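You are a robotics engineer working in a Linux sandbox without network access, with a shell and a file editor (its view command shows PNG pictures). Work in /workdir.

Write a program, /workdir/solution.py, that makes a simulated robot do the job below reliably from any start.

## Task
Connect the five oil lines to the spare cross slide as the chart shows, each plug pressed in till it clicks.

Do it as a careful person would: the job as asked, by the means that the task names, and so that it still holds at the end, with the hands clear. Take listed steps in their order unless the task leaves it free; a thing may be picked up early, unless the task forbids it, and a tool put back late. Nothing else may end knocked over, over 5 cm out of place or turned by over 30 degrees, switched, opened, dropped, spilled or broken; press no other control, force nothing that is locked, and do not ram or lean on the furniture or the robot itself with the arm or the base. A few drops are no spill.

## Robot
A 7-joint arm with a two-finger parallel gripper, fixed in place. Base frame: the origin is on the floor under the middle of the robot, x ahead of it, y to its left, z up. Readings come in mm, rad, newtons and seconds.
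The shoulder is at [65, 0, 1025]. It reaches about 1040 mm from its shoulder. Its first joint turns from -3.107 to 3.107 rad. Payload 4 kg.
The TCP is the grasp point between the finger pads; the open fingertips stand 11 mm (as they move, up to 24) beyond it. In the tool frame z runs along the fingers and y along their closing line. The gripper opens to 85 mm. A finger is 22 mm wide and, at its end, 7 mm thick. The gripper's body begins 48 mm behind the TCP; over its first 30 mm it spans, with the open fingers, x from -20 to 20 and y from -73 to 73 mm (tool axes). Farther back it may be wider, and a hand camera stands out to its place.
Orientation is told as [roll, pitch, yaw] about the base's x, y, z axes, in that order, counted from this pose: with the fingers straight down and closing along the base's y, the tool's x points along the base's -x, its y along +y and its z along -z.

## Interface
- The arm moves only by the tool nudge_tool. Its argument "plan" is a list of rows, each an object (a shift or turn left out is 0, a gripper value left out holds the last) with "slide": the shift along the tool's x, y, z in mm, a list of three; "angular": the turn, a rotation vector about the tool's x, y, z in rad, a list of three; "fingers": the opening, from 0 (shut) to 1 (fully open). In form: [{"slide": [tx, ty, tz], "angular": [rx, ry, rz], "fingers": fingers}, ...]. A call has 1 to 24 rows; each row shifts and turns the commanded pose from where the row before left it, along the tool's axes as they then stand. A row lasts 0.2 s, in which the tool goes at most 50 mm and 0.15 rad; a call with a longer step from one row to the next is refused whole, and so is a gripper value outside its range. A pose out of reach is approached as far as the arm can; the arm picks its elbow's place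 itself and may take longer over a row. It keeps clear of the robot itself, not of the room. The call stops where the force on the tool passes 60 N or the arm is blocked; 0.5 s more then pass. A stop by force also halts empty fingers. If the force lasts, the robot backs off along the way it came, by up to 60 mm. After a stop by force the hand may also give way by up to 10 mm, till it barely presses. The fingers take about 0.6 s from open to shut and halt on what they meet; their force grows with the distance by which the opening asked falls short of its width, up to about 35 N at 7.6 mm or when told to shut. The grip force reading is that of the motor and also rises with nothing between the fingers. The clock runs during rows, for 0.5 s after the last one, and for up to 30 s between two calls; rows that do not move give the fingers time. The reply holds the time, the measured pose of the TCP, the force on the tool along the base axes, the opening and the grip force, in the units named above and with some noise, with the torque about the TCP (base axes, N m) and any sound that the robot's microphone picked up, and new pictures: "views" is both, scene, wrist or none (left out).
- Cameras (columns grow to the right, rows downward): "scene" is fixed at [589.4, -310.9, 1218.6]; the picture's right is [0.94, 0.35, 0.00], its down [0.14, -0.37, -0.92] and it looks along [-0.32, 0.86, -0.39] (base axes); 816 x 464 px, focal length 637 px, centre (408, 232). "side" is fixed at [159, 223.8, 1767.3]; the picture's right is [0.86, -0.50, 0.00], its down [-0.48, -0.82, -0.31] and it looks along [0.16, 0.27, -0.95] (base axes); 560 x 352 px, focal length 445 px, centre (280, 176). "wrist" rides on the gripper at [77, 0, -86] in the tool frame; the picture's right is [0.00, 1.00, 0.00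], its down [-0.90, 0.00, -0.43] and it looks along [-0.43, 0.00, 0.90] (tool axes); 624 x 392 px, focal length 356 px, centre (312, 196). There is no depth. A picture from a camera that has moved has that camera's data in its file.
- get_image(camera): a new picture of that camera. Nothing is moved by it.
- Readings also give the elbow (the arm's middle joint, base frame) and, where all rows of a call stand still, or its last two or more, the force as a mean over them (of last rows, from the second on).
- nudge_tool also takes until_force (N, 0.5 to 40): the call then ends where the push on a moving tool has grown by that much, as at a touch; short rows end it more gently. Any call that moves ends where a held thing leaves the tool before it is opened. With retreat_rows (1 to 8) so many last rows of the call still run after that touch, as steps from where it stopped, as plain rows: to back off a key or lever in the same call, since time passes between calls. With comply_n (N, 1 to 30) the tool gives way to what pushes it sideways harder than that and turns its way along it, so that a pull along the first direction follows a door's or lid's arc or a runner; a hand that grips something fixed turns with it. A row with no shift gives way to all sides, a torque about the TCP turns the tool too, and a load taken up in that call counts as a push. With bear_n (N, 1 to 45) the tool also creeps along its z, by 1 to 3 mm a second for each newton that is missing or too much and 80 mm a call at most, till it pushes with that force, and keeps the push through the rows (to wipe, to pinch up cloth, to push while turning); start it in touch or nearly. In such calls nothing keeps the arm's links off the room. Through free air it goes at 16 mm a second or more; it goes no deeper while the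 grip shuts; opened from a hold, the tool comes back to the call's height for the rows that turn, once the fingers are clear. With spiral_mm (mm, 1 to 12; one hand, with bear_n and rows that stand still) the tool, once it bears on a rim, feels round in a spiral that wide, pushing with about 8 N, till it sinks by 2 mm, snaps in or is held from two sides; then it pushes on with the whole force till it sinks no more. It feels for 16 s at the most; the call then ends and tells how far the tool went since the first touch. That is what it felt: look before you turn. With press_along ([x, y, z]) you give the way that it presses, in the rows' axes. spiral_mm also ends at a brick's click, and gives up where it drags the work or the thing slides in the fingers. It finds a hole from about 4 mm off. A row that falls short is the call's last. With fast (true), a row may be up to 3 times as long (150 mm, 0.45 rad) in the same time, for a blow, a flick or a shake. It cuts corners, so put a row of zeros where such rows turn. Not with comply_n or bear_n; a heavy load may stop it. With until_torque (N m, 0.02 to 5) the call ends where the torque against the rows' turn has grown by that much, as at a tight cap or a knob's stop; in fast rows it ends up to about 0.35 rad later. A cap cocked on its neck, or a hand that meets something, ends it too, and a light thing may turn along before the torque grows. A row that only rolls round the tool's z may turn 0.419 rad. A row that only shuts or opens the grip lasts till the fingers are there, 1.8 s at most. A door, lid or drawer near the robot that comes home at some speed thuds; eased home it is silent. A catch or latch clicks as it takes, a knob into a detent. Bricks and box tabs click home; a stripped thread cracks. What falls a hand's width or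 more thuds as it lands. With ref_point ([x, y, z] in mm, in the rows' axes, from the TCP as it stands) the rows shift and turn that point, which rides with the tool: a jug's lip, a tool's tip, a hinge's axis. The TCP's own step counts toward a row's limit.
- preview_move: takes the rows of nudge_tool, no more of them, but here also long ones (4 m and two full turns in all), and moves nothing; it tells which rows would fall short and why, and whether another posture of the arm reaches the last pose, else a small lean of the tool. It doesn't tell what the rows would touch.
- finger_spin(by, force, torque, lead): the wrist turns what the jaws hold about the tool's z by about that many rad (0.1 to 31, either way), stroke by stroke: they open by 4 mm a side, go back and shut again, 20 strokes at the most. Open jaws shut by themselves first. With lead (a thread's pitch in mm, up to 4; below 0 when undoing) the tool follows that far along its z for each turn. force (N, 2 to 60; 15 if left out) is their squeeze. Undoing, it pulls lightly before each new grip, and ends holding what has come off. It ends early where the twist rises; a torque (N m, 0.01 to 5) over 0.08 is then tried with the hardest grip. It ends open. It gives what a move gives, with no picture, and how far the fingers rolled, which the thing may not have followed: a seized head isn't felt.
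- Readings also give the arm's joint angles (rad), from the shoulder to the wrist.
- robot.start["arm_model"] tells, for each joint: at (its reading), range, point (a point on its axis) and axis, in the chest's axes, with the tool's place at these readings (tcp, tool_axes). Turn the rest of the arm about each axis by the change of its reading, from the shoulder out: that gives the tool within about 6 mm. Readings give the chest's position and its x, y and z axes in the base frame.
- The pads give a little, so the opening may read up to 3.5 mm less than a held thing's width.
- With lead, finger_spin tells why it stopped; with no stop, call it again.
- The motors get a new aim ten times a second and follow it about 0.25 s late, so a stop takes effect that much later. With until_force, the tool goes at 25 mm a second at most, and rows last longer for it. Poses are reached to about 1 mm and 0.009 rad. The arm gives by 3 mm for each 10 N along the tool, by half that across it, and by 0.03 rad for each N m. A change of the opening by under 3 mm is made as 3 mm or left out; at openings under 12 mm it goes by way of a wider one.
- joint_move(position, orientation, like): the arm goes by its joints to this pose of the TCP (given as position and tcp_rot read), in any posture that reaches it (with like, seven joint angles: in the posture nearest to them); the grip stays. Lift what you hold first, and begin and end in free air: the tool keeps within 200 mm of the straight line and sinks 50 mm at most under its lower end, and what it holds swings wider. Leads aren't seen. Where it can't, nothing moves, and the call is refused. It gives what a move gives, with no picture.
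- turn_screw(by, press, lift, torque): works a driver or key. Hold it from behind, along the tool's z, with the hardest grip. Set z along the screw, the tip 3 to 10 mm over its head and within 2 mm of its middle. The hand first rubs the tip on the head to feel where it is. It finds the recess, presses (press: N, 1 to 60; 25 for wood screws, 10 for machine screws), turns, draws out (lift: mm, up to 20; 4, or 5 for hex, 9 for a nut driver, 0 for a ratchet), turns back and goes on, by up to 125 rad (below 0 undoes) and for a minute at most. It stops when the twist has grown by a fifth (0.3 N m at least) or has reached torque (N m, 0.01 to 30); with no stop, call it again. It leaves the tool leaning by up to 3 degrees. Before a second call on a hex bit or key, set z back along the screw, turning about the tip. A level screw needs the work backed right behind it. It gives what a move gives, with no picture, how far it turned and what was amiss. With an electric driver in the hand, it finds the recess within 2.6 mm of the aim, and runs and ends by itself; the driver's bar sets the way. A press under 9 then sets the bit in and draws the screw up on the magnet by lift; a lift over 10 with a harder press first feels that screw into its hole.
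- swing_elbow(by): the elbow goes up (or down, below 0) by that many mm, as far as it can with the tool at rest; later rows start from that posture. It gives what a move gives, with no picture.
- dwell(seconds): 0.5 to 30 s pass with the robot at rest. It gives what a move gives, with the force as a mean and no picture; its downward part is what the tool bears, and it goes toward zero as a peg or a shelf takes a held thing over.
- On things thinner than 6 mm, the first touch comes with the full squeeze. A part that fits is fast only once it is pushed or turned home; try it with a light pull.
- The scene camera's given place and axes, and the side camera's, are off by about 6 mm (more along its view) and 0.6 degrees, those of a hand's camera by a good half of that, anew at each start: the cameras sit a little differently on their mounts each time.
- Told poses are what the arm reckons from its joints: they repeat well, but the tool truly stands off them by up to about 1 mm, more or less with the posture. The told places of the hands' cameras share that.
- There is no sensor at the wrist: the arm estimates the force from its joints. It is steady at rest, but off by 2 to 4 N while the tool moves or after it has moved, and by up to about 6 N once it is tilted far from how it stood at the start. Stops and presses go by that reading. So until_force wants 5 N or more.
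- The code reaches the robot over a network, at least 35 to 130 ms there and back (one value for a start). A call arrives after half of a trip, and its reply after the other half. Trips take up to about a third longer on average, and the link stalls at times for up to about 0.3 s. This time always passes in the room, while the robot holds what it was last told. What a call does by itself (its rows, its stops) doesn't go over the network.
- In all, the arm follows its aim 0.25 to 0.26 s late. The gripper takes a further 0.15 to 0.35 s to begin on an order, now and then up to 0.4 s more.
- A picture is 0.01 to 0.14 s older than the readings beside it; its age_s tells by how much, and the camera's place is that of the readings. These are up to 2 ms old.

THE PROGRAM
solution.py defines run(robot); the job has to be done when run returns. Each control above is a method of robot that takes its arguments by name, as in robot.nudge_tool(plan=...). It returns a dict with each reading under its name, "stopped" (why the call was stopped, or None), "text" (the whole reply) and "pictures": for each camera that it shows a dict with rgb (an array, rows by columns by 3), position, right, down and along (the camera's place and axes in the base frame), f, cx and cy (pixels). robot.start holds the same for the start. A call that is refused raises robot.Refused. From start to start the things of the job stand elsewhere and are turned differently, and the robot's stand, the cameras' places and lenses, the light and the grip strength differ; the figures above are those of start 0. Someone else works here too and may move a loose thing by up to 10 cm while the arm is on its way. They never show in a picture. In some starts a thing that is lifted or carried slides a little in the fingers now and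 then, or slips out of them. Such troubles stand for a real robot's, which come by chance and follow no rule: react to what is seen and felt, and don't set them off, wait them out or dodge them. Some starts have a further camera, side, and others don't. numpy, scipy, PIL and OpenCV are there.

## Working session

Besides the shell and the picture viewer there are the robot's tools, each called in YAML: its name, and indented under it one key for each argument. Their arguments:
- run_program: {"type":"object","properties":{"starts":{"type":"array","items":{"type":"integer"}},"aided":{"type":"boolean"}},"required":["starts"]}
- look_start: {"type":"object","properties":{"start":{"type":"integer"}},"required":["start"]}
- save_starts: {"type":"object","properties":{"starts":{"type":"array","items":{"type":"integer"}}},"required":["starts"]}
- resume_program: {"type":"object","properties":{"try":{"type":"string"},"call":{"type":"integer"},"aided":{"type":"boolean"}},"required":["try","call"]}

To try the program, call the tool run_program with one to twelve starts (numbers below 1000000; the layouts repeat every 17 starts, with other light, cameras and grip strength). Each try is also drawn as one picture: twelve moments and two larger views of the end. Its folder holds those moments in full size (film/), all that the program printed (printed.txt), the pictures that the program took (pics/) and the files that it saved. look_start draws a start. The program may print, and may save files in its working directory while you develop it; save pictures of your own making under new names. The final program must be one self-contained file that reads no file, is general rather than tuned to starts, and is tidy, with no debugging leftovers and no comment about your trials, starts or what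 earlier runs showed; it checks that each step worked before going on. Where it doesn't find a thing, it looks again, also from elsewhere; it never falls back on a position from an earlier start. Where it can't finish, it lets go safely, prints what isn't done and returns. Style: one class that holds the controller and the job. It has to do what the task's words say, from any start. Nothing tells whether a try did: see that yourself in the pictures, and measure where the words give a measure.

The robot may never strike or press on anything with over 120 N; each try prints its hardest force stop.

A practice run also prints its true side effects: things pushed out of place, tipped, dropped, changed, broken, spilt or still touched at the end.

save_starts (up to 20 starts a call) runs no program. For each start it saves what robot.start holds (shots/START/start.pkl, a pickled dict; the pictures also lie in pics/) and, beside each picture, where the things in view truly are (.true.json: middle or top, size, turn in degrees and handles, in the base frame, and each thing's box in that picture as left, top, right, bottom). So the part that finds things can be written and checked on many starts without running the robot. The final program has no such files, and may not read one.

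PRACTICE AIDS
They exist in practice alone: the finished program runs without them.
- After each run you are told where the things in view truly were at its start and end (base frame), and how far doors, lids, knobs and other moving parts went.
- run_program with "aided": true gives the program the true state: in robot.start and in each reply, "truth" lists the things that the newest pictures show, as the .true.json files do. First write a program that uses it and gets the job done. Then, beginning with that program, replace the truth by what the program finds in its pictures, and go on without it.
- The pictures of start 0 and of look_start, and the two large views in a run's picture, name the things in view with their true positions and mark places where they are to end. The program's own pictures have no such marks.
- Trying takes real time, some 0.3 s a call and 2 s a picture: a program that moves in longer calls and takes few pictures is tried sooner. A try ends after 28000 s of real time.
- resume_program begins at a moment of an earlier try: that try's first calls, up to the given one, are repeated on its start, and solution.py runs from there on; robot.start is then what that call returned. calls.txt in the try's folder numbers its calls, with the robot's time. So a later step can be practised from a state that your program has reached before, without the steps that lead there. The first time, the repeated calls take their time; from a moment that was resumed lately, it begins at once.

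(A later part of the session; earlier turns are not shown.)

```bash
cd /workdir && cat parts/20_cam.py parts/30_plug.py
```

```text
    # -------------------------------------------------------------- cameras

    def view_of(self, picture):
        """A picture with its colour cast taken out, and the geometry of its camera."""
        image = picture['rgb'].astype(np.float32) / 255
        pixels = image[::3, ::3].reshape(-1, 3)
        high, low = pixels.max(1), pixels.min(1)
        grey = pixels[(high > 0.12) & (high < 0.92) & (high - low < 0.3 * high)]
        if len(grey) > 100:
            image /= np.median(grey / grey.mean(1, keepdims=True), 0)
        axes = np.column_stack([picture[key] for key in ('right', 'down', 'along')])
        return SimpleNamespace(image=image, place=np.array(picture['position'], float), axes=axes,
                               f=picture['f'], centre=np.array([picture['cx'], picture['cy']]) - 0.5)

    @staticmethod
    def remounted(view, error):
        """The view as seen from where the hand camera really sits."""
        return SimpleNamespace(**{**vars(view), 'place': view.place + view.axes @ error[:3],
                                  'axes': view.axes @ turn(error[3:])})

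    def snapshot(self):
        picture = self.robot.get_image(camera='wrist')['pictures']['wrist']
        return self.remounted(self.view_of(picture), self.mount_error)

    def look(self, target, distance, left=0.0, outward=0.0, spin=0.0, unlike=()):
        """A view of the target from above. The line of sight leans to the left and outward by these
        slopes, or by the nearest ones that the arm can take and that are unlike the given views'."""
        azimuth = azimuth_of(target - self.shoulder)
        change = np.mgrid[-0.6:0.61:0.1, -0.6:0.81:0.1].reshape(2, -1).T
        slopes = change + (left, outward)
        along = unit(slopes @ level(azimuth + np.array([np.pi / 2, 0])) - UP)
        down = unit(np.cross(along, level(azimuth + spin - np.pi / 2)))
        rot = np.stack([np.cross(down, along), down, along], -1) @ CAMERA_AXES.T
        pos = target - distance * along - rot @ CAMERA_PLACE
        pos -= along * (np.maximum(self.origin[2] + 40 + 185 * bool(self.seated) - pos[:, 2], 0) / -along[:, 2])[:, None]
        joints = self.posture(pos, rot)
        strain = (np.maximum(joints[:, 0] - MAST_AZIMUTH, 0) * 4 + 3 * (abs(joints[:, 3] - 1.35) > 1)
                  + self.hazard(pos, rot, 85))
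        for view in unlike:
            strain += 2 * ramp(np.linalg.norm(along - view.axes[:, 2], axis=1), 0.5, 0.1)
        best = np.argmin(strain + np.linalg.norm(change, axis=1))
        if not self.glide(pos[best], rot[best], opening=85):
            self.travel(pos[best], rot[best])
            self.set_fingers(85)
        return self.snapshot()

    def climb(self, score, start, spread):
        """Maximises a score over rows of parameters by a narrowing random search."""
        best, scatter = start, spread * np.eye(len(start))
        for _ in range(16):
            tries = best + self.random.normal(size=(160, len(start))) @ scatter
            steps = tries[np.argsort(-score(tries))[:20]] - best
            scatter = np.linalg.cholesky(steps.T @ steps / 20 + 0.01 * np.eye(len(start))).T
            best = best + steps.mean(0)
        return best, score(best[None])[0]

    # ---------------------------------------------------------------- plate

    def at(self, u, v, height=0.0):
        return self.origin + self.plate_axes @ [u, v, height]

    def rim(self, port):
        return self.at(*PORTS[port], RIM)

    def match_ports(self, view):
        """Fits the pattern of the ten sockets to a view's brass spots: (score, port 3, heading)."""
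        hsv = cv2.cvtColor(cv2.GaussianBlur(view.image, (0, 0), 0.8), cv2.COLOR_RGB2HSV)
        brass = (abs(hsv[..., 0] - 40) < 15) & (hsv[..., 1] > 0.35) & (hsv[..., 2] > 0.15)
        _, _, stats, centres = cv2.connectedComponentsWithStats(brass.astype(np.uint8))
        spots = on_plane(view, centres[1:], self.origin[2] + RIM - 4)
        scale = (spots - view.place) @ view.axes[:, 2] / view.f
        size = stats[1:, 2:4].max(1) * scale
        spots = spots[(size > 7) & (size < 36) & (stats[1:, 4] * scale ** 2 > 40)
                      & (np.hypot(*spots.T[:2]) < 1200)][:60]
        spots = spots[:, 0] + 1j * spots[:, 1]
        pattern = np.array([complex(*place) for place in PORTS.values()])
        best = 0.0, None, None
        for a, b in zip(*np.nonzero(np.triu(abs(pattern[:, None] - pattern) > 70))):
            factors = (spots - spots[:, None]) / (pattern[b] - pattern[a])
            for i, j in np.argwhere(abs(abs(factors) - 1) < 0.12):
                placed = spots[i] + factors[i, j] * (pattern - pattern[a])
                score = np.clip(1 - (abs(placed[:, None] - spots).min(1) / 12) ** 2, 0, 1).sum()
                if score > best[0]:
                    best = score, placed[2], np.angle(factors[i, j])
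        return best

    def place_plate(self, views):
        """Takes the plate's place from the view that shows its sockets best, if any does."""
        score, port, heading = max(map(self.match_ports, views), key=lambda match: match[0])
        if score > 5.5:
            self.origin[:2] = port.real, port.imag
            self.plate_axes = turn(UP * heading)
        return score > 5.5

    @staticmethod
    def bore_pixel(view, guess):
        """The pixel at the middle of the socket's bore near this point, or None."""
        steps = np.arange(-14, 14.01, 0.25)
        x, y = np.meshgrid(steps, steps)
        points = guess + np.stack([x, y, 0 * x], -1)
        patch = sample(view.image, project(view, points))
        brass = np.clip(patch[..., :2].mean(-1) - patch[..., 2], 0, None)
        brass = np.clip(brass / max(np.percentile(brass, 85), 0.05), 0, 1)
        radius = np.hypot(x, y)[28:-28, 28:-28]
        ring, hole = (radius > 5) & (radius < 7), radius < 3.6
        fit = cv2.filter2D(brass, -1, ring / ring.sum() - hole / hole.sum())[28:-28, 28:-28]
        if fit.max() < 0.45:
            return None
        weight = np.clip(fit - 0.8 * fit.max(), 0, None)
        return project(view, np.average(points[28:-28, 28:-28], (0, 1), weight))

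    def adjust(self, views):
        """Solves for the plate's pose and the hand camera's mounting from the sockets' bores."""
        pattern = np.array([(*place, RIM - 0.8) for place in PORTS.values()])
        seen = [(i, port, self.bore_pixel(self.remounted(view, self.mount_error), self.at(*port)))
                for i, view in enumerate(views) for port in pattern]
        seen = [entry for entry in seen if entry[2] is not None]
        if len(seen) < 5 * len(views):
            return False

        def misfit(x):
            arm_errors = x[10:].reshape(-1, 3)
            cameras = [self.remounted(view, x[4:10]) for view in views]
            pixels = [project(cameras[i], x[:3] + turn(UP * x[3]) @ port + arm_errors[i]) - pixel
                      for i, port, pixel in seen]
            return np.concatenate([np.ravel(pixels) / 0.2, x[4:7] / 3, x[7:10] / 0.007, x[10:] / 0.5])

        start = np.r_[self.origin, azimuth_of(self.plate_axes[:, 0]), self.mount_error, np.zeros(3 * len(views))]
        fit = least_squares(misfit, start, loss='soft_l1', x_scale='jac')
        if np.median(abs(fit.fun)) > 3:
            return False
        self.origin, self.plate_axes, self.mount_error = fit.x[:3], turn(UP * fit.x[3]), fit.x[4:10]
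        return True

    def find_plate(self):
        """Finds the sockets, coarsely in any view and then exactly with the hand camera."""
        found = self.place_plate(map(self.view_of, self.robot.start['pictures'].values()))
        for azimuth in np.radians([45, 0, 90, -45, 135, -90]):
            spot = self.at(0, 60) if found else np.array([0, 0, BENCH_GUESS]) + 550 * level(azimuth)
            self.mount_error = np.zeros(6)
            view = self.look(spot, 400)
            found = self.place_plate([view])
            if found and self.adjust([view]):
                views = [self.look(self.at(0, 55, RIM), 250, *lean) for lean in (
                    (0.5, 0.1, 0), (0.1, 0, 0.9), (0, 0.45, 0), (-0.1, 0, -0.9), (-0.5, 0.1, 0))]
                views = [self.remounted(view, -self.mount_error) for view in views] + [view]
                if self.adjust(views) and self.adjust(views):
                    return
        raise RuntimeError('the plate with the sockets was not found')

    # ---------------------------------------------------------------- plugs

    def local(self, points):
        return (points - self.origin) @ self.plate_axes

    def ground(self, points, margin=0.0):
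        """The height of the bench, the plate or its fittings under these points."""
        u, v, _ = np.moveaxis(self.local(points), -1, 0)
        height = np.zeros_like(u)
        for u0, u1, v0, v1, top in BLOCKS:
            inside = (u > u0 - margin) & (u < u1 + margin) & (v > v0 - margin) & (v < v1 + margin)
            height = np.maximum(height, inside * top)
        for port_u, port_v in PORTS.values():
            height = np.maximum(height, RIM * (np.hypot(u - port_u, v - port_v) < 10 + margin))
        return self.origin[2] + height

    def paint(self, view, colour, distance):
        """How surely each pixel shows this colour, for things at about this distance."""
        if colour == 'white':
            pale = cv2.GaussianBlur(view.image.min(2), (0, 0), 0.7)
            size = int(26 * view.f / distance) | 1
            around = cv2.morphologyEx(view.image.max(2), cv2.MORPH_OPEN, np.ones((size, size), np.uint8))
            return ramp(pale / (around + 0.04), 1.2, 1.9) * ramp(pale / (view.image.max(2) + 0.01), 0.65, 0.8)
        hue, saturation, value = cv2.split(
            cv2.cvtColor(cv2.GaussianBlur(view.image, (0, 0), 0.7), cv2.COLOR_RGB2HSV))
        hue = (hue + 60) % 360 - 60
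        low, low_fade, high, high_fade, full = PAINTS[colour]
        paint = (ramp(hue, low - low_fade, low) * ramp(hue, high + high_fade, high)
                 * ramp(saturation, 0.35 * full, full) * ramp(value, 0.05, 0.12))
        if colour == 'blue':  # the plate is blue too, but duller
            pixels = np.stack(np.meshgrid(*map(np.arange, hue.shape[::-1])), -1)
            u, v, _ = np.moveaxis(self.local(on_plane(view, pixels, self.origin[2] + 5)), -1, 0)
            u0, u1, v0, v1, _ = BLOCKS[0]
            on_plate = (u > u0 - 6) & (u < u1 + 6) & (v > v0 - 6) & (v < v1 + 6)
            chroma = saturation * value
            shades = chroma[on_plate & (abs(hue - 216) < 10) & (saturation > 0.25)]
            if len(shades) > 1500:
                paint[on_plate] *= ramp(chroma[on_plate] / np.percentile(shades, 70), 1.1, 1.45)
        return paint

    def painted(self, views, colour, near):
        """The views, each with maps of a plug's colour, bridged under crossing lines, and of brass."""
        result = []
        for view in views:
            distance = np.linalg.norm(near - view.place)
            disc = cv2.getStructuringElement(cv2.MORPH_ELLIPSE, (int(8 * view.f / distance) | 1,) * 2)
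            body, value = self.paint(view, colour, distance), view.image.max(2)
            bright = ramp(value / (cv2.morphologyEx(value, cv2.MORPH_CLOSE, disc) + 0.01), 0.55, 0.75)
            body = np.maximum(body, bright * cv2.morphologyEx(body, cv2.MORPH_CLOSE, disc))
            result.append(SimpleNamespace(**vars(view), maps=np.dstack([body, self.paint(view, 'brass', distance)])))
        return result

    @staticmethod
    def in_sight(view, points):
        """Which points lie in the picture and clear of the open fingers."""
        offset = abs((project(view, points) - view.centre) / view.centre)
        x, y, z = np.moveaxis((points - view.place) @ view.axes, -1, 0)
        return (offset.max(-1) < 0.96) & ((y < 0.13 * z) | (abs(x) < 0.3 * z))

    def plug_score(self, views, centres, stems, template=TEMPLATE):
        """How well plugs with these centres and stem directions fit the views; 1 is perfect."""
        along, across, outward, bulge = template.T[:4, :, None]
        total, seen = 0, 0
        for view in views:
            sight = unit(centres - view.place)
            side = unit(np.cross(stems, sight) + 1e-9)
            forward = np.cross(sight, side)
            slant = abs(dot(stems, sight))[:, None, None]
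            points = (centres[:, None] + along * stems[:, None] + across * side[:, None]
                      + (outward + bulge * slant) * forward[:, None])
            visible = self.in_sight(view, centres)
            total += visible * np.einsum('nkc,kc->n', sample(view.maps, project(view, points)), template[:, 4:])
            seen += visible
        return total / np.maximum(seen, min(2, len(views)))

    def refine_plug(self, views, centre, stem, spread=3.0, lying=False):
        """The best fitting plug near this one; a lying one is kept flat on the bench."""
        def pose(x):
            free = [1, 1, not lying]
            return x[:, :3] * free + lying * UP * (self.origin[2] + LYING_HEIGHT), unit(x[:, 3:] * free)

        best, score = self.climb(lambda x: self.plug_score(views, *pose(x)), np.r_[centre, 20 * stem], spread)
        centres, stems = pose(best[None])
        return SimpleNamespace(centre=centres[0], stem=stems[0], lying=lying, score=score)

    def settle_plug(self, views, centre, stem):
        """Refines a plug's pose, and lays it exactly flat if it rests on the bench."""
        plug = self.refine_plug(views, centre, stem)
        if abs(plug.centre[2] - self.origin[2] - LYING_HEIGHT) < 2.5 and abs(plug.stem[2]) < 0.12:
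            flat = self.refine_plug(views, plug.centre, plug.stem, 1.0, lying=True)
            if flat.score > plug.score - 0.03:
                return flat
        return plug

    def find_plugs(self, views, colour, near, radius):
        """The loose plugs of a colour round a place, best first. One view finds lying ones only."""
        views = self.painted(views, colour, near)
        lying = len(views) == 1
        steps = np.arange(-radius, radius, 4.0)
        heights = self.origin[2] + LYING_HEIGHT + np.arange(0, 1 if lying else 76, 5.0)
        spots = np.stack(np.meshgrid(near[0] + steps, near[1] + steps, heights), -1).reshape(-1, 3)
        evidence, seen = np.ones(len(spots)), 0
        for view in views:
            scale = view.f / np.linalg.norm(near - view.place)
            solid = cv2.GaussianBlur(view.maps[..., 0], (0, 0), 4 * scale)
            stem_near = cv2.dilate(view.maps[..., 1], np.ones((int(48 * scale),) * 2, np.uint8))
            visible = self.in_sight(view, spots)
            values = sample(solid * (0.5 + 0.5 * stem_near), project(view, spots.reshape(len(steps), -1, 3)))
            evidence = np.where(visible, np.minimum(evidence, values.ravel()), evidence)
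            seen += visible
        evidence *= seen >= min(2, len(views))
        spots = spots[np.argsort(-evidence)[:min(1500, (evidence > 0.35).sum())]]
        spots = spots[spots[:, 2] > self.ground(spots, -3) + 4]
        stems = np.concatenate([level(np.linspace(0, 2 * np.pi, count, False)) * np.cos(dip) - UP * np.sin(dip)
                                for dip, count in ((0, 24), (0.45, 18), (0.9, 12), (1.35, 5), (-0.45, 18))
                                if dip == 0 or not lying])
        centres, stems = np.repeat(spots, len(stems), 0), np.tile(stems, (len(spots), 1))
        if not len(centres):
            return []
        rough = np.concatenate([self.plug_score(views, centres[i:i + 4000], stems[i:i + 4000], ROUGH)
                                for i in range(0, len(centres), 4000)])
        keep = np.argsort(-rough)[:5000]
        centres, stems = centres[keep], stems[keep]
        scores = self.plug_score(views, centres, stems)
        plugs = []
        for _ in range(8):
            if scores.max() < 0.25:
                break
            i = np.argmax(scores)
            plug = (self.refine_plug(views, centres[i], stems[i], lying=True) if lying
                    else self.settle_plug(views, centres[i], stems[i]))
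            scores[(np.linalg.norm(centres - centres[i], axis=1) < 12) & (stems @ stems[i] > 0.5)] = 0
            if plug.score > 0.6:
                scores[np.linalg.norm(centres - plug.centre, axis=1) < 16] = 0
            plugs.append(plug)
        plugs.sort(key=lambda plug: -plug.score)
        return [plug for i, plug in enumerate(plugs) if plug.score > 0.2
                and all(np.linalg.norm(plug.centre - other.centre) > 16 for other in plugs[:i])]
```

```bash
cd /workdir && cat parts/40_plan.py
```

```text
    # ------------------------------------------------------------ obstacles

    def fixed_points(self):
        """Points along the edges of the blocks, the sockets and the seated plugs."""
        points = []
        for u0, u1, v0, v1, top in BLOCKS:
            corners = np.array([(u0, v0, top), (u1, v0, top), (u1, v1, top), (u0, v1, top), (u0, v0, top)])
            points += [np.linspace(a, b, int(abs(b - a).max() / 5) + 2) for a, b in zip(corners, corners[1:])]
        ring = level(np.arange(8) * np.pi / 4)
        for port, place in PORTS.items():
            rings = [(10, 0)] + [(9.3, 9), (9.3, 18), (9.3, 28), (3, 36)] * (port in self.seated)
            points += [(*place, RIM + height) + radius * ring for radius, height in rings]
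        return self.origin + np.concatenate(points) @ self.plate_axes.T

    def arch_points(self):
        """Points along the arches in which the finished lines stand, and up from other seated plugs."""
        t = np.linspace(0, 1, 30)[:, None]
        points = [np.zeros((0, 3))]
        for ports in (self.lines or {}).values():
            ends = [self.rim(port) + (BODY + BOOT) * UP for port in ports if port in self.seated]
            if len(ends) == 2:
                points.append(ends[0] + (ends[1] - ends[0]) * t * t * (3 - 2 * t) + 460 * t * (1 - t) * UP)
            elif ends:
                points.append(ends[0] + 50 * t[::4] * UP)
        return np.concatenate(points)

    def loose_points(self, views, near):
        """For each colour, points on the loose things round a place: along each line of sight to that
        colour, the lowest point that shows it in the other views too."""
        heights = self.origin[2] + np.arange(3, 130, 2.0)
        clouds = {}
        for colour in COLOURS:
            masks = [(self.paint(view, colour, np.linalg.norm(near - view.place)) > 0.45).astype(np.uint8)
                     for view in views]
            cloud = [np.zeros((0, 3))]
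            for view, mask in zip(views, masks):
                rays = on_plane(view, 3 * np.argwhere(mask[::3, ::3])[:, None, ::-1], heights[:, None])
                rays = rays[np.linalg.norm(rays[:, 10] - near, axis=1) < 150]
                if len(rays):
                    agreed = np.min([sample(other_mask, project(other, rays))
                                     for other, other_mask in zip(views, masks)], 0)
                    cloud.append(rays[np.arange(len(rays)), agreed.argmax(1)][agreed.any(1)])
            cloud = np.concatenate(cloud)
            clouds[colour] = cloud[cloud[:, 2] - self.origin[2] > 1.1 * (self.ground(cloud, 4) - self.origin[2])]
        return clouds

    def hazard(self, pos, rot, opening, loose=()):
        """For each tool pose, the risk of meeting something: 0 if clear, 1 if brushing, 10 if blocked."""
        boxes = hand_boxes(opening)
        corners = np.array([corner for low, high in boxes[1:] for corner in product(*zip(low, high))])
        corners = pos[:, None] + np.concatenate([corners, corners * [1, -1, 1]]) @ np.swapaxes(rot, 1, 2)
        room = np.minimum((corners[..., 2] - self.ground(corners)).min(1),
                          box_distances(boxes[1:], pos, rot, self.fixed_points()).min(1))
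        if self.chart_stand is not None:
            foot, right, top = self.on_sheet(self.chart_stand[None], np.array([[0, 0], [1, 0], [0, 1]]))[0]
            across, behind = right - foot, np.cross(right - foot, foot - top)
            outside = np.max([abs((corners - foot) @ across) - SHEET_WIDTH / 2, -(corners - foot) @ behind,
                              corners[..., 2] - foot[2] - SHEET_HEIGHT * np.cos(SHEET_LEAN)], 0)
            room = np.minimum(room, outside.min(1) - 12)
        risk = 10 * (room < 0.5) + np.exp(-np.maximum(room, 0) / 1.5)
        near = box_distances(boxes, pos, rot, self.arch_points())
        risk += 2 * ramp(near[:, :3].min(1), 12, 0) + 2 * ramp(near[:, 3:].min(1), 10, -25)
        if len(loose):
            near = box_distances(boxes, pos, rot, loose, ignored=3)
            risk += (2.5 * np.exp(-np.maximum(near[:, :3].min(1), -1) / 1.5)
                     + 1.5 * ramp(near[:, 3:].min(1), 3, -15))
        return risk

    # ------------------------------------------------------------- planning

    @staticmethod
    def beside(scene, plug):
        """The scene's loose points but those of this plug and of the first bit of its line."""
        kept = []
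        for colour, points in scene.loose.items():
            along = np.clip((points - plug.centre) @ plug.stem, -BOOT - 20, TIP)
            gap = np.linalg.norm(points - plug.centre - along[:, None] * plug.stem, axis=1)
            kept.append(points[gap > 7 + (colour == scene.colour) * np.where(abs(along) < BODY + 6, 10, 3)])
        return np.concatenate(kept)

    def pick_options(self, plug, loose):
        """The best way to take the plug for each tilt and flip of the hand."""
        heading, dip = azimuth_of(plug.stem), -np.arcsin(plug.stem[2])
        rolls = [0] if plug.lying else [0, -0.5, 0.5] + [-1, 1, -1.6, 1.6, -2.3, 2.3, 3.1] * int(dip > 0.8)
        options = []
        for tilt, flip in product(np.radians([35, 45, 55, 65, 75, 85]), (1, -1)):
            ways = []
            for roll, depth, (opening, aside) in product(
                    rolls, (6.3, 4.0), ((33, 0), (25, 0), (29, -3.2), (29, 3.2))):
                grasp = make_grasp(tilt, flip, depth)
                pos, rot = tool_poses(grasp, plug.centre, [heading, dip, roll])
                approach = pos + aside * rot[:, 1] - np.array([[0], [40], [100]]) * rot[:, 2]
                rots = np.array([rot] * 3)
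                risk = ((self.hazard(approach, rots, opening, loose) + self.strain(approach, rots)).max()
                        + 1.5 * np.exp((abs(aside) + 9.25 - opening / 2) / 2) + 0.5 * (6.3 - depth) + 0.3 * abs(roll))
                ways.append(SimpleNamespace(**vars(grasp), pos=approach[0], rot=rot, opening=opening, risk=risk))
                if risk < 0.45:
                    break
            options.append(min(ways, key=lambda way: way.risk))
        return [option for option in options if option.risk < 10]

    def entry_options(self, grasp, port):
        """For each heading from which the hand could press the plug into the port: (risk, heading)."""
        headings = azimuth_of(self.plate_axes[:, 0]) + np.radians(np.arange(0, 360, 15))
        risks = []
        for out, height in ((0, 0), (0, 20), (35, 25), (70, 30)):
            centres = self.rim(port) + (BODY + height) * UP + out * level(headings)
            poses = tool_poses(grasp, centres, np.c_[headings, np.tile([np.pi / 2, 0], (len(headings), 1))])
            mast = ramp(self.posture(*poses)[:, 0], MAST_AZIMUTH - 0.3, MAST_AZIMUTH)
            risks.append(self.hazard(*poses, 24) + self.strain(*poses) + 3 * mast)
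        return [(risk, heading) for risk, heading in zip(np.max(risks, 0), headings) if risk < 10]

    def clearance(self, points):
        """How high over the bench a dangling plug has to be at each of these points."""
        arches = np.r_[self.arch_points(), [self.origin]]
        near = np.linalg.norm(points[..., None, :2] - arches[:, :2], axis=-1) < 28
        u, v, _ = np.moveaxis(self.local(points), -1, 0)
        foot_u, foot_v, heading = self.chart_stand / (1, 1, 200)
        behind = (v - foot_v) * np.cos(heading) - (u - foot_u) * np.sin(heading) + 35
        chart = np.clip(1.7 * behind, 0, SHEET_HEIGHT) * (abs(u - foot_u) < SHEET_WIDTH / 2 + 35)
        return np.maximum(np.maximum(self.ground(points, 20), (near * arches[:, 2]).max(-1)) - self.origin[2], chart)

    def landing_options(self, port, colour):
        """For each direction from the port in which the line's other plug could rest: (risk, direction)."""
        directions = azimuth_of(self.plate_axes[:, 0]) + np.radians(np.arange(0, 360, 15))
        tracks = self.at(*PORTS[port], LYING_HEIGHT) + level(directions)[:, None] * np.arange(30, LANDING + 1, 10)[:, None]
        heights = self.clearance(tracks)
        risks = (3 * (heights[:, :9] > RIM + 10).any(1) + 6 * (heights[:, 11:] > 0).mean(1)
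                 + 6 * ramp(self.local(tracks)[:, -1, 1], -15, -100))
        for step, skew in product((14, 19), (-0.25, 0.25)):
            poses = tool_poses(make_grasp(0.95, 1, 4.0), tracks[:, step], np.outer(directions + skew, [1, 0, 0]))
            risks += 0.6 * ramp(self.hazard(*poses, 30) + self.strain(*poses), 1, 6)
        for other, points in self.clutter.items():
            if other != colour and len(points):
                gaps = np.linalg.norm(tracks[:, 10:19, None, :2] - points[:, :2], axis=-1)
                risks += ramp(gaps.min(2), 50, 10).mean(1)
        return 0.5 * risks + 0.25 * (np.roll(risks, 1) + np.roll(risks, -1)), directions

    def hanging_routes(self, choice, start, end):
        """Routes that lift a line clear, set its other plug down beside the plate and draw it in."""
        plug, rim, away = choice.plug, self.rim(choice.port), level(choice.direction)
        sides = 175 * np.sign(self.local(np.array([plug.centre, rim + LANDING * away]))[:, 0])
        lanes = [[]] + [[self.at(u, v) for u in sides] for v in (-45, 150) if sides[0] != sides[1]]
        for lane, early, late in product(lanes, (0, 0.5, 1), (0.5, 1)):
            track = np.array([plug.centre - 90 * plug.stem, *lane, rim + LANDING * away])
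            track[:, 2] = self.origin[2] + self.clearance(np.linspace(track[:-1], track[1:], 25)[2:]).max()
            route = [(plug.centre + 35 * UP, start)]
            for spot, share in zip(track, np.linspace(early, late, len(track))):
                attitude = self.outward(spot, start[2] + share * (end[2] - start[2]))
                stem = rotation_of(attitude) @ choice.grasp.stem
                route.append((spot + 60 * stem + HANGING * UP, attitude))
            yield route + [(rim + distance * away + height * UP, attitude + share * (end - attitude))
                           for distance, height, share in ((LANDING - 20, 140, 0.15), (120, 75, 0.6),
                                                           (30, 50, 0.9), (0, HOVER, 1))]

    def leashed_routes(self, choice, start, end, anchor):
        """Routes for a plug whose line is held at the anchor."""
        plug, goal = choice.plug, choice.goal
        lifted = plug.centre + 30 * UP + 15 * level(azimuth_of(self.rim(anchor) - plug.centre))
        for height, out, share, bias in product((70, 120, 175), (0, 70), (0.15, 0.5, 0.85), (0, 0.6)):
            entry = goal + out * level(choice.heading) * (1 if choice.port else -0.5)
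            top = (self.origin[2] + RIM + height) * UP
            middle = (lifted + self.rim(anchor)) / 2 * (1, 1, 0) + top
            attitude = start + share * (end - start)
            attitude += bias * (self.outward(middle, attitude[2]) - attitude)
            yield [(lifted, start), (middle, attitude),
                   (entry * (1, 1, 0) + top, end + (height > 150) * 0.5 * (attitude - end)),
                   (entry + (10 if choice.port else 40) * UP, end), (goal, end)]

    @staticmethod
    def path_along(route):
        """Plug centres and tool rotations, in at most 23 steps, along a route of (centre, attitude)."""
        nodes = np.reshape(route, (-1, 6))
        lengths = (np.linalg.norm(np.diff(nodes, axis=0).reshape(-1, 2, 3), axis=2) / (50, 0.3)).max(1)
        counts = 1 + (lengths * min(1, (24 - len(nodes)) / lengths.sum())).astype(int)
        path = np.concatenate([np.linspace(a, b, n + 1)[1:] for a, b, n in zip(nodes, nodes[1:], counts)])
        return path[:, :3], rotation_of(path[:, 3:])

    def ways_in(self, picks, colour, port, anchor):
        """Combinations of plug, grasp, the hand's heading at the port and the way that the line trails."""
        entries = {}
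        risks, directions = (self.landing_options(port, colour) if anchor is None else
                             (np.zeros(1), azimuth_of(self.rim(anchor) - self.rim(port))[None]))
        for plug, grasp in picks:
            key = grasp.tilt, grasp.flip
            entries[key] = entries.get(key) or self.entry_options(grasp, port)
            habit = 0.4 * abs(grasp.tilt - 0.85) + 0.2 * (grasp.flip < 0)
            for risk, heading in entries[key]:
                trailing = risks + 1.5 * ramp(abs(wrap(directions - heading)), 1.7, 0.5)
                yield SimpleNamespace(plug=plug, grasp=grasp, port=port, goal=self.rim(port) + HOVER * UP, dip=np.pi / 2,
                                      heading=heading, direction=directions[np.argmin(trailing)],
                                      cost=grasp.risk + risk + trailing.min() + habit)

    def ways_aside(self, picks, colour, anchor):
        """Combinations of plug, grasp and a better place on the bench to lay the plug."""
        for plug, grasp in picks:
            if anchor:
                risks, headings = self.landing_options(anchor, colour)
                goals = self.at(*PORTS[anchor], LYING_HEIGHT + 1) + 185 * level(headings)
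            else:
                side = np.sign(self.local(plug.centre)[0])
                goals = np.array([self.at(side * u, v, LYING_HEIGHT + 1) for u in (250, 330, 410) for v in (20, 100)])
                headings = azimuth_of(goals - plug.centre)
                risks = ramp(np.linalg.norm(goals - plug.centre, axis=1), 130, 70)
            poses = tool_poses(grasp, goals, np.outer(headings, [1, 0, 0]))
            risks = (risks + self.hazard(*poses, 30) + self.strain(*poses)
                     + 4 * ramp(np.linalg.norm(goals - plug.centre, axis=1), 60, 25))
            for risk, goal, heading in zip(risks, goals, headings):
                yield SimpleNamespace(plug=plug, grasp=grasp, port=None, goal=goal, dip=0, heading=heading,
                                      direction=heading, cost=grasp.risk + risk + DETOUR)

    def routes(self, choice, start, end, anchor):
        """Candidate routes, as lists of the plug's centre and the hand's attitude."""
        if anchor:
            return self.leashed_routes(choice, start, end, anchor)
        if choice.port:
            return self.hanging_routes(choice, start, end)
        lift = 30 + self.clearance(np.linspace(choice.plug.centre, choice.goal, 20)).max()
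        return [[(choice.plug.centre + lift * UP, start), (choice.goal + lift * UP, end), (choice.goal, end)]]

    def drafts(self, choice, anchor):
        """The arm's possible paths for a choice, with costs that leave out the obstacles on the way."""
        grasp = choice.grasp
        start = attitude_of(grasp.rot)
        final = attitude_of(tool_poses(grasp, 0, [choice.heading, choice.dip, 0])[1])
        spin = wrap(final[2] - start[2])
        for spin in [spin] + [spin - 2 * np.pi * np.sign(spin)] * int(abs(spin) > 2):
            for route in self.routes(choice, start, np.array([*final[:2], start[2] + spin]), anchor):
                centres, rot = self.path_along([(choice.plug.centre, start), *route])
                pos, stems = centres - rot @ grasp.centre, rot @ grasp.stem
                joints, margin = self.best_posture(np.r_[[grasp.pos], pos], np.r_[[grasp.rot], rot])
                cost = (choice.cost + 3 * ramp(margin, 0.3, -0.2) + 0.15 * abs(spin) + self.strain(pos, rot).max()
                        + np.linalg.norm(np.diff(centres, axis=0), axis=1).sum() / 600)
                if anchor:
                    span = np.linalg.norm(centres - 55 * stems - self.rim(anchor) - 70 * UP, axis=1)
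                    cost += 10 * ramp(span[1:].max() - max(span[0], LINE_LENGTH - 110), 0, 50)
                if margin > -0.3:
                    yield SimpleNamespace(**{**vars(choice), 'cost': cost}, spin=spin, pos=pos, rot=rot,
                                          tips=centres + TIP * stems, joints=joints)

    def safest(self, choices, anchor):
        """The best plan for each grasp and sense of turning."""
        choices = sorted(choices, key=lambda choice: choice.cost)[:60]
        drafts = [draft for choice in choices for draft in self.drafts(choice, anchor)]
        best = {}
        for plan in sorted(drafts, key=lambda draft: draft.cost)[:400]:
            kind = id(plan.grasp), plan.spin > 0
            limit = best[kind].cost if kind in best else 12
            if plan.cost < limit:
                tips = plan.tips[1:-1]
                arches = np.linalg.norm(tips[:, None] - self.arch_points(), axis=2).min(initial=99)
                plan.cost += (0.7 * self.hazard(plan.pos[1:-1], plan.rot[1:-1], 19).max() + ramp(arches, 25, 5)
                              + 5 * (tips[:, 2] < self.ground(tips, 12) + 6).any())
                if plan.cost < limit:
                    best[kind] = plan
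        return sorted(best.values(), key=lambda plan: plan.cost)

    def plans(self, scene, port, anchor):
        """Ways to take one of the scene's plugs to the port, or else to a better place, safest first.
        The anchor is the port that holds the line's other end, or None."""
        picks = [(plug, grasp) for plug in scene.plugs for grasp in self.pick_options(plug, self.beside(scene, plug))]
        for _, grasp in picks:
            grasp.risk += self.random.uniform(0, min(self.failures, 2))
        plans = self.safest(self.ways_in(picks, scene.colour, port, anchor), anchor)
        if not plans or plans[0].cost > DETOUR + (1 if anchor else 4):
            plans += self.safest(self.ways_aside(picks, scene.colour, anchor), anchor)
        return sorted(plans, key=lambda plan: plan.cost)
```

```bash
cd /workdir && cat parts/50_act.py parts/90_dbg.py
```

```text
    # -------------------------------------------------------------- searching

    def is_loose(self, plug, anchor=None):
        """Whether this can be a plug that still has to be connected, on a line held at the anchor."""
        return (all(np.linalg.norm(plug.centre - self.rim(port) - BODY * UP) > 14 for port in self.seated)
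                and (anchor is None or np.linalg.norm(plug.centre - self.rim(anchor)) < LINE_LENGTH + 30))

    def survey(self, u, v, colours):
        """Takes a wide view, and yields the lying plugs of these colours that it seems to show."""
        spot = self.at(u, v)
        view = self.look(spot, 520)
        floor = spot + np.mgrid[-330:331:3.0, -330:331:3.0, 3:4].reshape(3, -1).T
        floor = floor[self.in_sight(view, floor) & (self.clearance(floor) == 0)]
        for colour in colours:
            shown = sample(self.paint(view, colour, 520), project(view, floor)[None])[0] > 0.6
            for plug in self.find_plugs([view], colour, spot, 330):
                yield colour, plug, floor[shown & (np.linalg.norm(floor - plug.centre, axis=1) < 200)]

    def find_lines(self):
        """Notes roughly where each line lies."""
        sightings = [sighting for u in (-330, 280) for sighting in self.survey(u, 90, COLOURS)]
        for colour, plug, points in sorted(sightings, key=lambda sighting: sighting[1].score):
            if plug.score > 0.45:
                self.expected[colour], self.clutter[colour] = plug.centre, points

    def inspect(self, colour, near, anchor):
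        """Looks closely at a place: the colour's loose plugs, and points on all loose things."""
        views = []
        for lean in ((0.45, 0), (0, 0.5), (-0.45, 0)):
            views.append(self.look(near, 300, *lean, unlike=views))
        plugs = [plug for plug in self.find_plugs(views, colour, near, 110)
                 if plug.score > 0.55 and self.is_loose(plug, anchor)]
        plugs = [plug for plug in plugs[:1 if anchor else 2] if plug.score > plugs[0].score - 0.15]
        middle = np.mean([plug.centre for plug in plugs], 0) if plugs else near
        return SimpleNamespace(colour=colour, views=views, plugs=plugs, loose=self.loose_points(views, middle))

    def likely_places(self, colour, anchor):
        """Where a loose plug of this colour may be: first where it is expected, then all over the bench."""
        last = self.expected.get(colour)
        if last is not None:
            yield last
        spots = [(-330, 90), (280, 90), (0, 30), (-250, -80), (250, -80), (-550, 150), (500, 150)]
        for u, v in sorted(spots, key=lambda spot: last is not None and np.linalg.norm(self.at(*spot) - last)):
            plugs = [plug for _, plug, _ in self.survey(u, v, [colour]) if self.is_loose(plug, anchor)]
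            yield from (plug.centre for plug in plugs[:1] if plug.score > 0.35)

    def find_loose(self, colour, anchor):
        for near in self.likely_places(colour, anchor):
            scene = self.inspect(colour, near, anchor)
            if scene.plugs:
                self.expected[colour] = np.mean([plug.centre for plug in scene.plugs], 0)
                return scene
        return None

    def look_again(self, scene, plug):
        """The plug's pose from where the hand now stands; None if it is no longer there."""
        views = self.painted(scene.views + [self.snapshot()], scene.colour, plug.centre)
        if plug.lying:
            fresh = self.refine_plug(views[-1:], plug.centre, plug.stem, 2.0, lying=True)
        else:
            fresh = self.refine_plug(views + views[-1:] * 2, plug.centre, plug.stem, 1.5)
        score = self.plug_score(views[-1:], fresh.centre[None], fresh.stem[None])[0]
        if score < 0.7 or np.linalg.norm(fresh.centre - plug.centre) > 2: print('   again', (fresh.centre - plug.centre).round(1), round(float(score), 2))  # DBG
        return fresh if score > 0.4 and np.linalg.norm(fresh.centre - plug.centre) < 6 else None

    # -------------------------------------------------------------- handling

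    def holds_plug(self):
        return 13.5 < self.reply['opening'] < 20.5 and self.reply['grip_force'] > 10

    def close_on(self, pos, rot):
        """Goes down along the fingers to a pose, feeling its way at the end, and shuts the grip."""
        self.move((pos - 45 * rot[:, 2], rot), step=25.0)
        if not self.move((pos, rot), step=5.0, until_force=9):
            self.shift(UP * 1.0)
        return np.linalg.norm(self.pos - pos) < 4 and self.send([{'fingers': 0.0}])

    def let_go(self, opening=26):
        """Opens the fingers a little and draws them back."""
        self.set_fingers(opening)
        self.shift(-100 * self.rot[:, 2], step=20.0)

    def pick(self, scene, plans):
        """Takes a plug by the first of the plans that the arm can follow; returns that plan or None."""
        for plan in plans[:4]:
            grasp = plan.grasp
            if (self.travel(grasp.pos - 100 * grasp.rot[:, 2], grasp.rot, plan.joints)
                    and self.in_reach((grasp.pos, grasp.rot), *zip(plan.pos, plan.rot))):
                break
        else:
            return None
        self.set_fingers(grasp.opening)
        plug = self.look_again(scene, plan.plug)
        if plug is None:
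            return None
        spin = np.cross(plan.plug.stem, plug.stem)
        pos, rot = plug.centre + turn(spin) @ (grasp.pos - plan.plug.centre), turn(spin) @ grasp.rot
        if self.close_on(pos, rot) and self.holds_plug():
            return plan
        print('   missed', (self.pos - pos).round(1), self.reply['opening'])  # DBG
        self.let_go(grasp.opening)
        return None

    def carry(self, plan, leashed):
        """Takes the held plug along the plan's path; a line held at its other end is not pulled on."""
        guard = {'until_force': 14} if leashed else {}
        poses = list(zip(plan.pos, plan.rot))[:None if plan.port else -1]
        return self.move(*poses, step=12.0 if leashed else 22.0, angle=0.1, **guard) and self.holds_plug()

    def lay_down(self, pos, rot):
        self.move((pos + UP, rot), step=5.0, until_force=9)
        self.let_go()

    def put_back(self, plan):
        """Returns the held plug the way it came, and lays it down."""
        last = np.argmin(np.linalg.norm(plan.pos - self.pos, axis=1))
        self.move(*zip(plan.pos[last::-1], plan.rot[last::-1]), step=20.0, angle=0.1)
        self.lay_down(plan.grasp.pos, plan.grasp.rot)

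    def slip_in_hand(self, colour, grasp):
        """How far the held plug's tip is from where the grasp should hold it, in the base frame."""
        frame, centre = self.rot @ grasp.axes.T, self.pos + self.rot @ grasp.centre
        views = self.painted([self.snapshot()], colour, centre)

        def pose(x):
            return centre + x[:, :2] @ frame[:, ::2].T, unit(frame[:, 0] + x[:, 2:] / 40 * frame[:, 2])

        def fit(x):
            return self.plug_score(views, *pose(x)) - x ** 2 @ [4e-4, 3e-3, 3e-3]

        slides = np.arange(-12, 15)[:, None] * np.array([1.0, 0, 0])
        best, score = self.climb(fit, slides[np.argmax(fit(slides))], 1.5)
        centres, stems = pose(best[None])
        print('   in hand', best.round(1), round(float(score), 2), end='')  # DBG
        return (centres[0] + TIP * stems[0] - centre - TIP * frame[:, 0]) * (score > 0.3)

    def feel_into_bore(self, pos, rot):
        """From a pose that holds the tip just over the rim, feels round till the stem sinks in."""
        for width in (5, 8):
            self.move((pos, rot), step=4.0, until_force=10)
            self.send([{}] * 5, bear_n=10, spiral_mm=width, press_along=(-UP @ self.rot).tolist())
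            went = self.pos - pos
            print('   spiral', (went @ self.plate_axes).round(1), 'sank' in self.reply['text'], end='')  # DBG
            held = 'sank' in self.reply['text'] or np.hypot(*went[:2]) < 0.7 * width
            if self.clicked or not self.holds_plug() or (held and went[2] < -4):
                return self.holds_plug()
            self.shift(-went * UP, step=4.0)
        return False

    def press(self, floor, force):
        """Pushes straight down till the click, at most to this height of the TCP and with this force,
        and eases off. The aim gives way to side forces and keeps the hand from tilting under the load,
        since either would jam the stem."""
        aim, aim_rot, rot, unloaded = self.pos, self.rot, self.rot, self.force
        done = self.clicked
        while not done:
            done = self.clicked
            step = np.clip(0.15 * (self.force - unloaded), -1.2, 1.2) * (1, 1, 0) - 2 * UP
            tilt = Rotation.from_matrix(rot @ self.rot.T).as_rotvec()
            if not self.send([{'slide': (step @ aim_rot).tolist(), 'angular': (tilt @ aim_rot).tolist()}]):
                return
            aim, aim_rot = aim + step, turn(tilt) @ aim_rot
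            done |= self.pos[2] < floor or self.force[2] - unloaded[2] > force
        self.probe('press', round(self.pos[2] - floor, 1), (self.force - unloaded).round())  # DBG
        back = Rotation.from_matrix(aim_rot.T @ self.rot).as_rotvec()
        self.send([{'slide': (0.3 * (self.pos - aim) @ aim_rot).tolist(), 'angular': (0.3 * back).tolist()}] * 3)
        self.probe('eased')  # DBG

    def push_on_shoulder(self, grasp, port):
        """Presses a plug that stands in its port home with the fingertips, on either side of its boot."""
        self.set_fingers(26)
        corner = self.pos + self.rot @ [11 * grasp.flip, 0, 24.3]
        offset = self.rim(port) + (BODY + TIP) * UP - corner
        self.shift(offset * UP, step=8.0)
        self.shift(offset * (1, 1, 0), step=8.0)
        self.set_fingers(10)
        self.press(self.pos[2] - TIP + BODY - 5, 50)

    def insert(self, colour, plan, port):
        """Presses the held plug into the port and lets go of it; tells whether it clicked.
        A plug that does not click is drawn out and tried anew; if all fails, it stays in the hand."""
        hover, rot = plan.pos[-1], plan.rot[-1]
        if abs(self.joints[2]) > 0.2:
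            self.note(self.robot.swing_elbow(by=200))
        self.clicked = False
        for _ in range(3):
            self.move((hover, rot), step=8.0)
            pos = hover + (TIP + 2.5 - HOVER) * UP - self.slip_in_hand(colour, plan.grasp)
            if not self.feel_into_bore(pos, rot):
                return False
            standing = self.pos
            self.press(pos[2] - 2.5 - TIP + BODY - 5, 26)
            if not self.clicked:
                self.push_on_shoulder(plan.grasp, port)
            if self.clicked:
                self.let_go()
                self.probe('left')  # DBG
                return True
            self.set_fingers(28)
            self.move((np.r_[standing[:2], hover[2] + BODY + 3 - HOVER], rot), step=5.0, until_force=10)
            self.send([{'fingers': 0.0}])
            if not self.holds_plug():
                self.let_go()
                return False
            self.shift((hover - self.pos) * UP, step=5.0)
        return False

    # -------------------------------------------------------------------- job

    def connect_plug(self, colour, port, anchor):
        """One attempt at bringing a loose plug of this colour into the port, or to a better place."""
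        scene = self.find_loose(colour, anchor)
        if scene is None:
            raise RuntimeError(f'the {colour} plug for port {port} was not found')
        plan = self.pick(scene, self.plans(scene, port, anchor))
        if plan is None:
            return
        arrived = self.carry(plan, anchor)
        if arrived and plan.port is None:
            self.lay_down(plan.pos[-1], plan.rot[-1])
            self.expected[colour] = plan.goal
        elif arrived and self.insert(colour, plan, port):
            self.seated.add(port)
            trail = self.at(*PORTS[port], 15) + np.arange(0, 201, 10)[:, None] * level(plan.direction)
            self.expected[colour], self.clutter[colour] = trail[16], trail[:0 if anchor else None]
        elif self.holds_plug():
            self.put_back(plan)
        else:
            self.expected[colour] = self.pos * (1, 1, 0) + (self.origin[2] + 15) * UP

    def connect_port(self, port):
        colour = next(colour for colour, ports in self.lines.items() if port in ports)
        anchor = next((other for other in self.lines[colour] if other in self.seated), None)
        for self.failures in range(ATTEMPTS):
            self.connect_plug(colour, port, anchor)
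            if port in self.seated:
                return
        raise RuntimeError(f'the {colour} plug would not go into port {port}')

    def work(self):
        self.find_plate()
        self.read_chart()
        self.find_lines()
        for port in PORT_ORDER:
            self.connect_port(port)
        self.go_home()


import pickle, time
class Spy:
    def __init__(s, robot): s.r = robot; s.start = robot.start; s.Refused = robot.Refused; s.log = []; s.n = 0; s.npic=0
    def __getattr__(s, name):
        def call(**kw):
            try: r = getattr(s.r, name)(**kw)
            except s.Refused as e: print('   ! REFUSED', s.n, name, str(e)[:60]); raise
            s.n += name != 'preview_move'; s.last = r
            if name == 'get_image': s.npic += 1; s.pic = r
            if name != 'preview_move' and name != 'get_image':
                short = [k for k in r if k.startswith('out of')]
                if (r.get('stopped') and 'it sank' not in r['stopped']) or short or r.get('heard') not in (None, 'snap'): print('   !', s.n, name, r.get('heard') or '', (r.get('stopped') or '')[:70], 'SHORT' if short else '', r['position'], r['contact_force'], np.round(r['joint angles'], 1) if short else '')
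            return r
        return call
class Dbg(OilLineJob):
    count = 0
    def truth(s, colour): return [s.local(np.array(t['centre'])).round() for t in (s.robot.pic.get('truth') or []) if t['name'] == colour + ' plug']
    def state(s): return {k: getattr(s, k) for k in ('origin', 'plate_axes', 'mount_error', 'chart_stand', 'lines', 'seated', 'expected', 'clutter', 'shoulder', 'limits')}
    def pack(s, v): return {**vars(v), 'image': (np.clip(v.image, 0, 1.27) * 200).astype(np.uint8)}
    def connect_plug(s, colour, port, anchor):
        s.now = colour, port; print(f'# {s.robot.n} t={s.reply["clock"]:.0f} {colour}->{port}'); pickle.dump(s.state(), open(f'state_{s.robot.n}.pkl', 'wb'))
        super().connect_plug(colour, port, anchor)
    def inspect(s, colour, near, anchor):
        sc = super().inspect(colour, near, anchor)
        pickle.dump(dict(state=s.state(), views=[s.pack(v) for v in sc.views], colour=colour, near=near, anchor=anchor, truth=s.robot.pic.get('truth')), open(f'scene_{s.robot.n}.pkl', 'wb'))
        print(f'  {s.robot.n} saw', *[f'{s.local(p.centre).round()} h{np.degrees(wrap(azimuth_of(p.stem) + np.pi / 4)):.0f} d{np.degrees(-np.arcsin(p.stem[2])):.0f} s{p.score:.2f}' for p in sc.plugs], 'true', *s.truth(colour))
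        return sc
    def pick(s, scene, plans):
        t = time.process_time(); p = super().pick(scene, plans); q = p or (plans[0] if plans else None); d = lambda a: round(np.degrees(wrap(a + np.pi / 4)))
        if q: print(f'  {s.robot.n} pick {"ok" if p else "FAILED"} #{[i for i, x in enumerate(plans) if x is q][0]} cost {q.cost:.1f} risk {q.grasp.risk:.1f} {"" if q.port else "ASIDE "}tilt {np.degrees(q.grasp.tilt):.0f}/{q.grasp.flip} head {d(q.heading)} trail {d(q.direction)} spin {np.degrees(q.spin):.0f} top {q.pos[:, 2].max() - s.origin[2]:.0f} open {s.reply["opening"]}')
        else: print('  NO PLAN')
        return p
    def probe(s, tag, *more):
        T = [t['centre'] for t in s.robot.get_image(camera='scene').get('truth') or [] if t['name'] == s.now[0] + ' plug' and np.linalg.norm(t['centre'] - s.rim(s.now[1])) < 30] if s.robot.start.get('truth') else []
        print(f' {tag}', *more, *(['click'] if s.clicked and tag == 'press' else []), *[f'z{t[2] - 801:.0f}' for t in T], end='\n' if tag == 'left' else ';')
    def slip_in_hand(s, colour, grasp):
        r = super().slip_in_hand(colour, grasp); frame = s.rot @ grasp.axes.T; c = s.pos + s.rot @ grasp.centre
        T = [np.array(t['centre']) for t in (s.robot.pic.get('truth') or []) if t['name'] == colour + ' plug']
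        if T: print(' true', min((((t - c) @ frame - [2.5, 0, 0]).round(1) for t in T), key=np.linalg.norm), end='')
        return r
def debug(robot):
    np.set_printoptions(suppress=True, precision=1, linewidth=170); return Dbg(Spy(robot))
```

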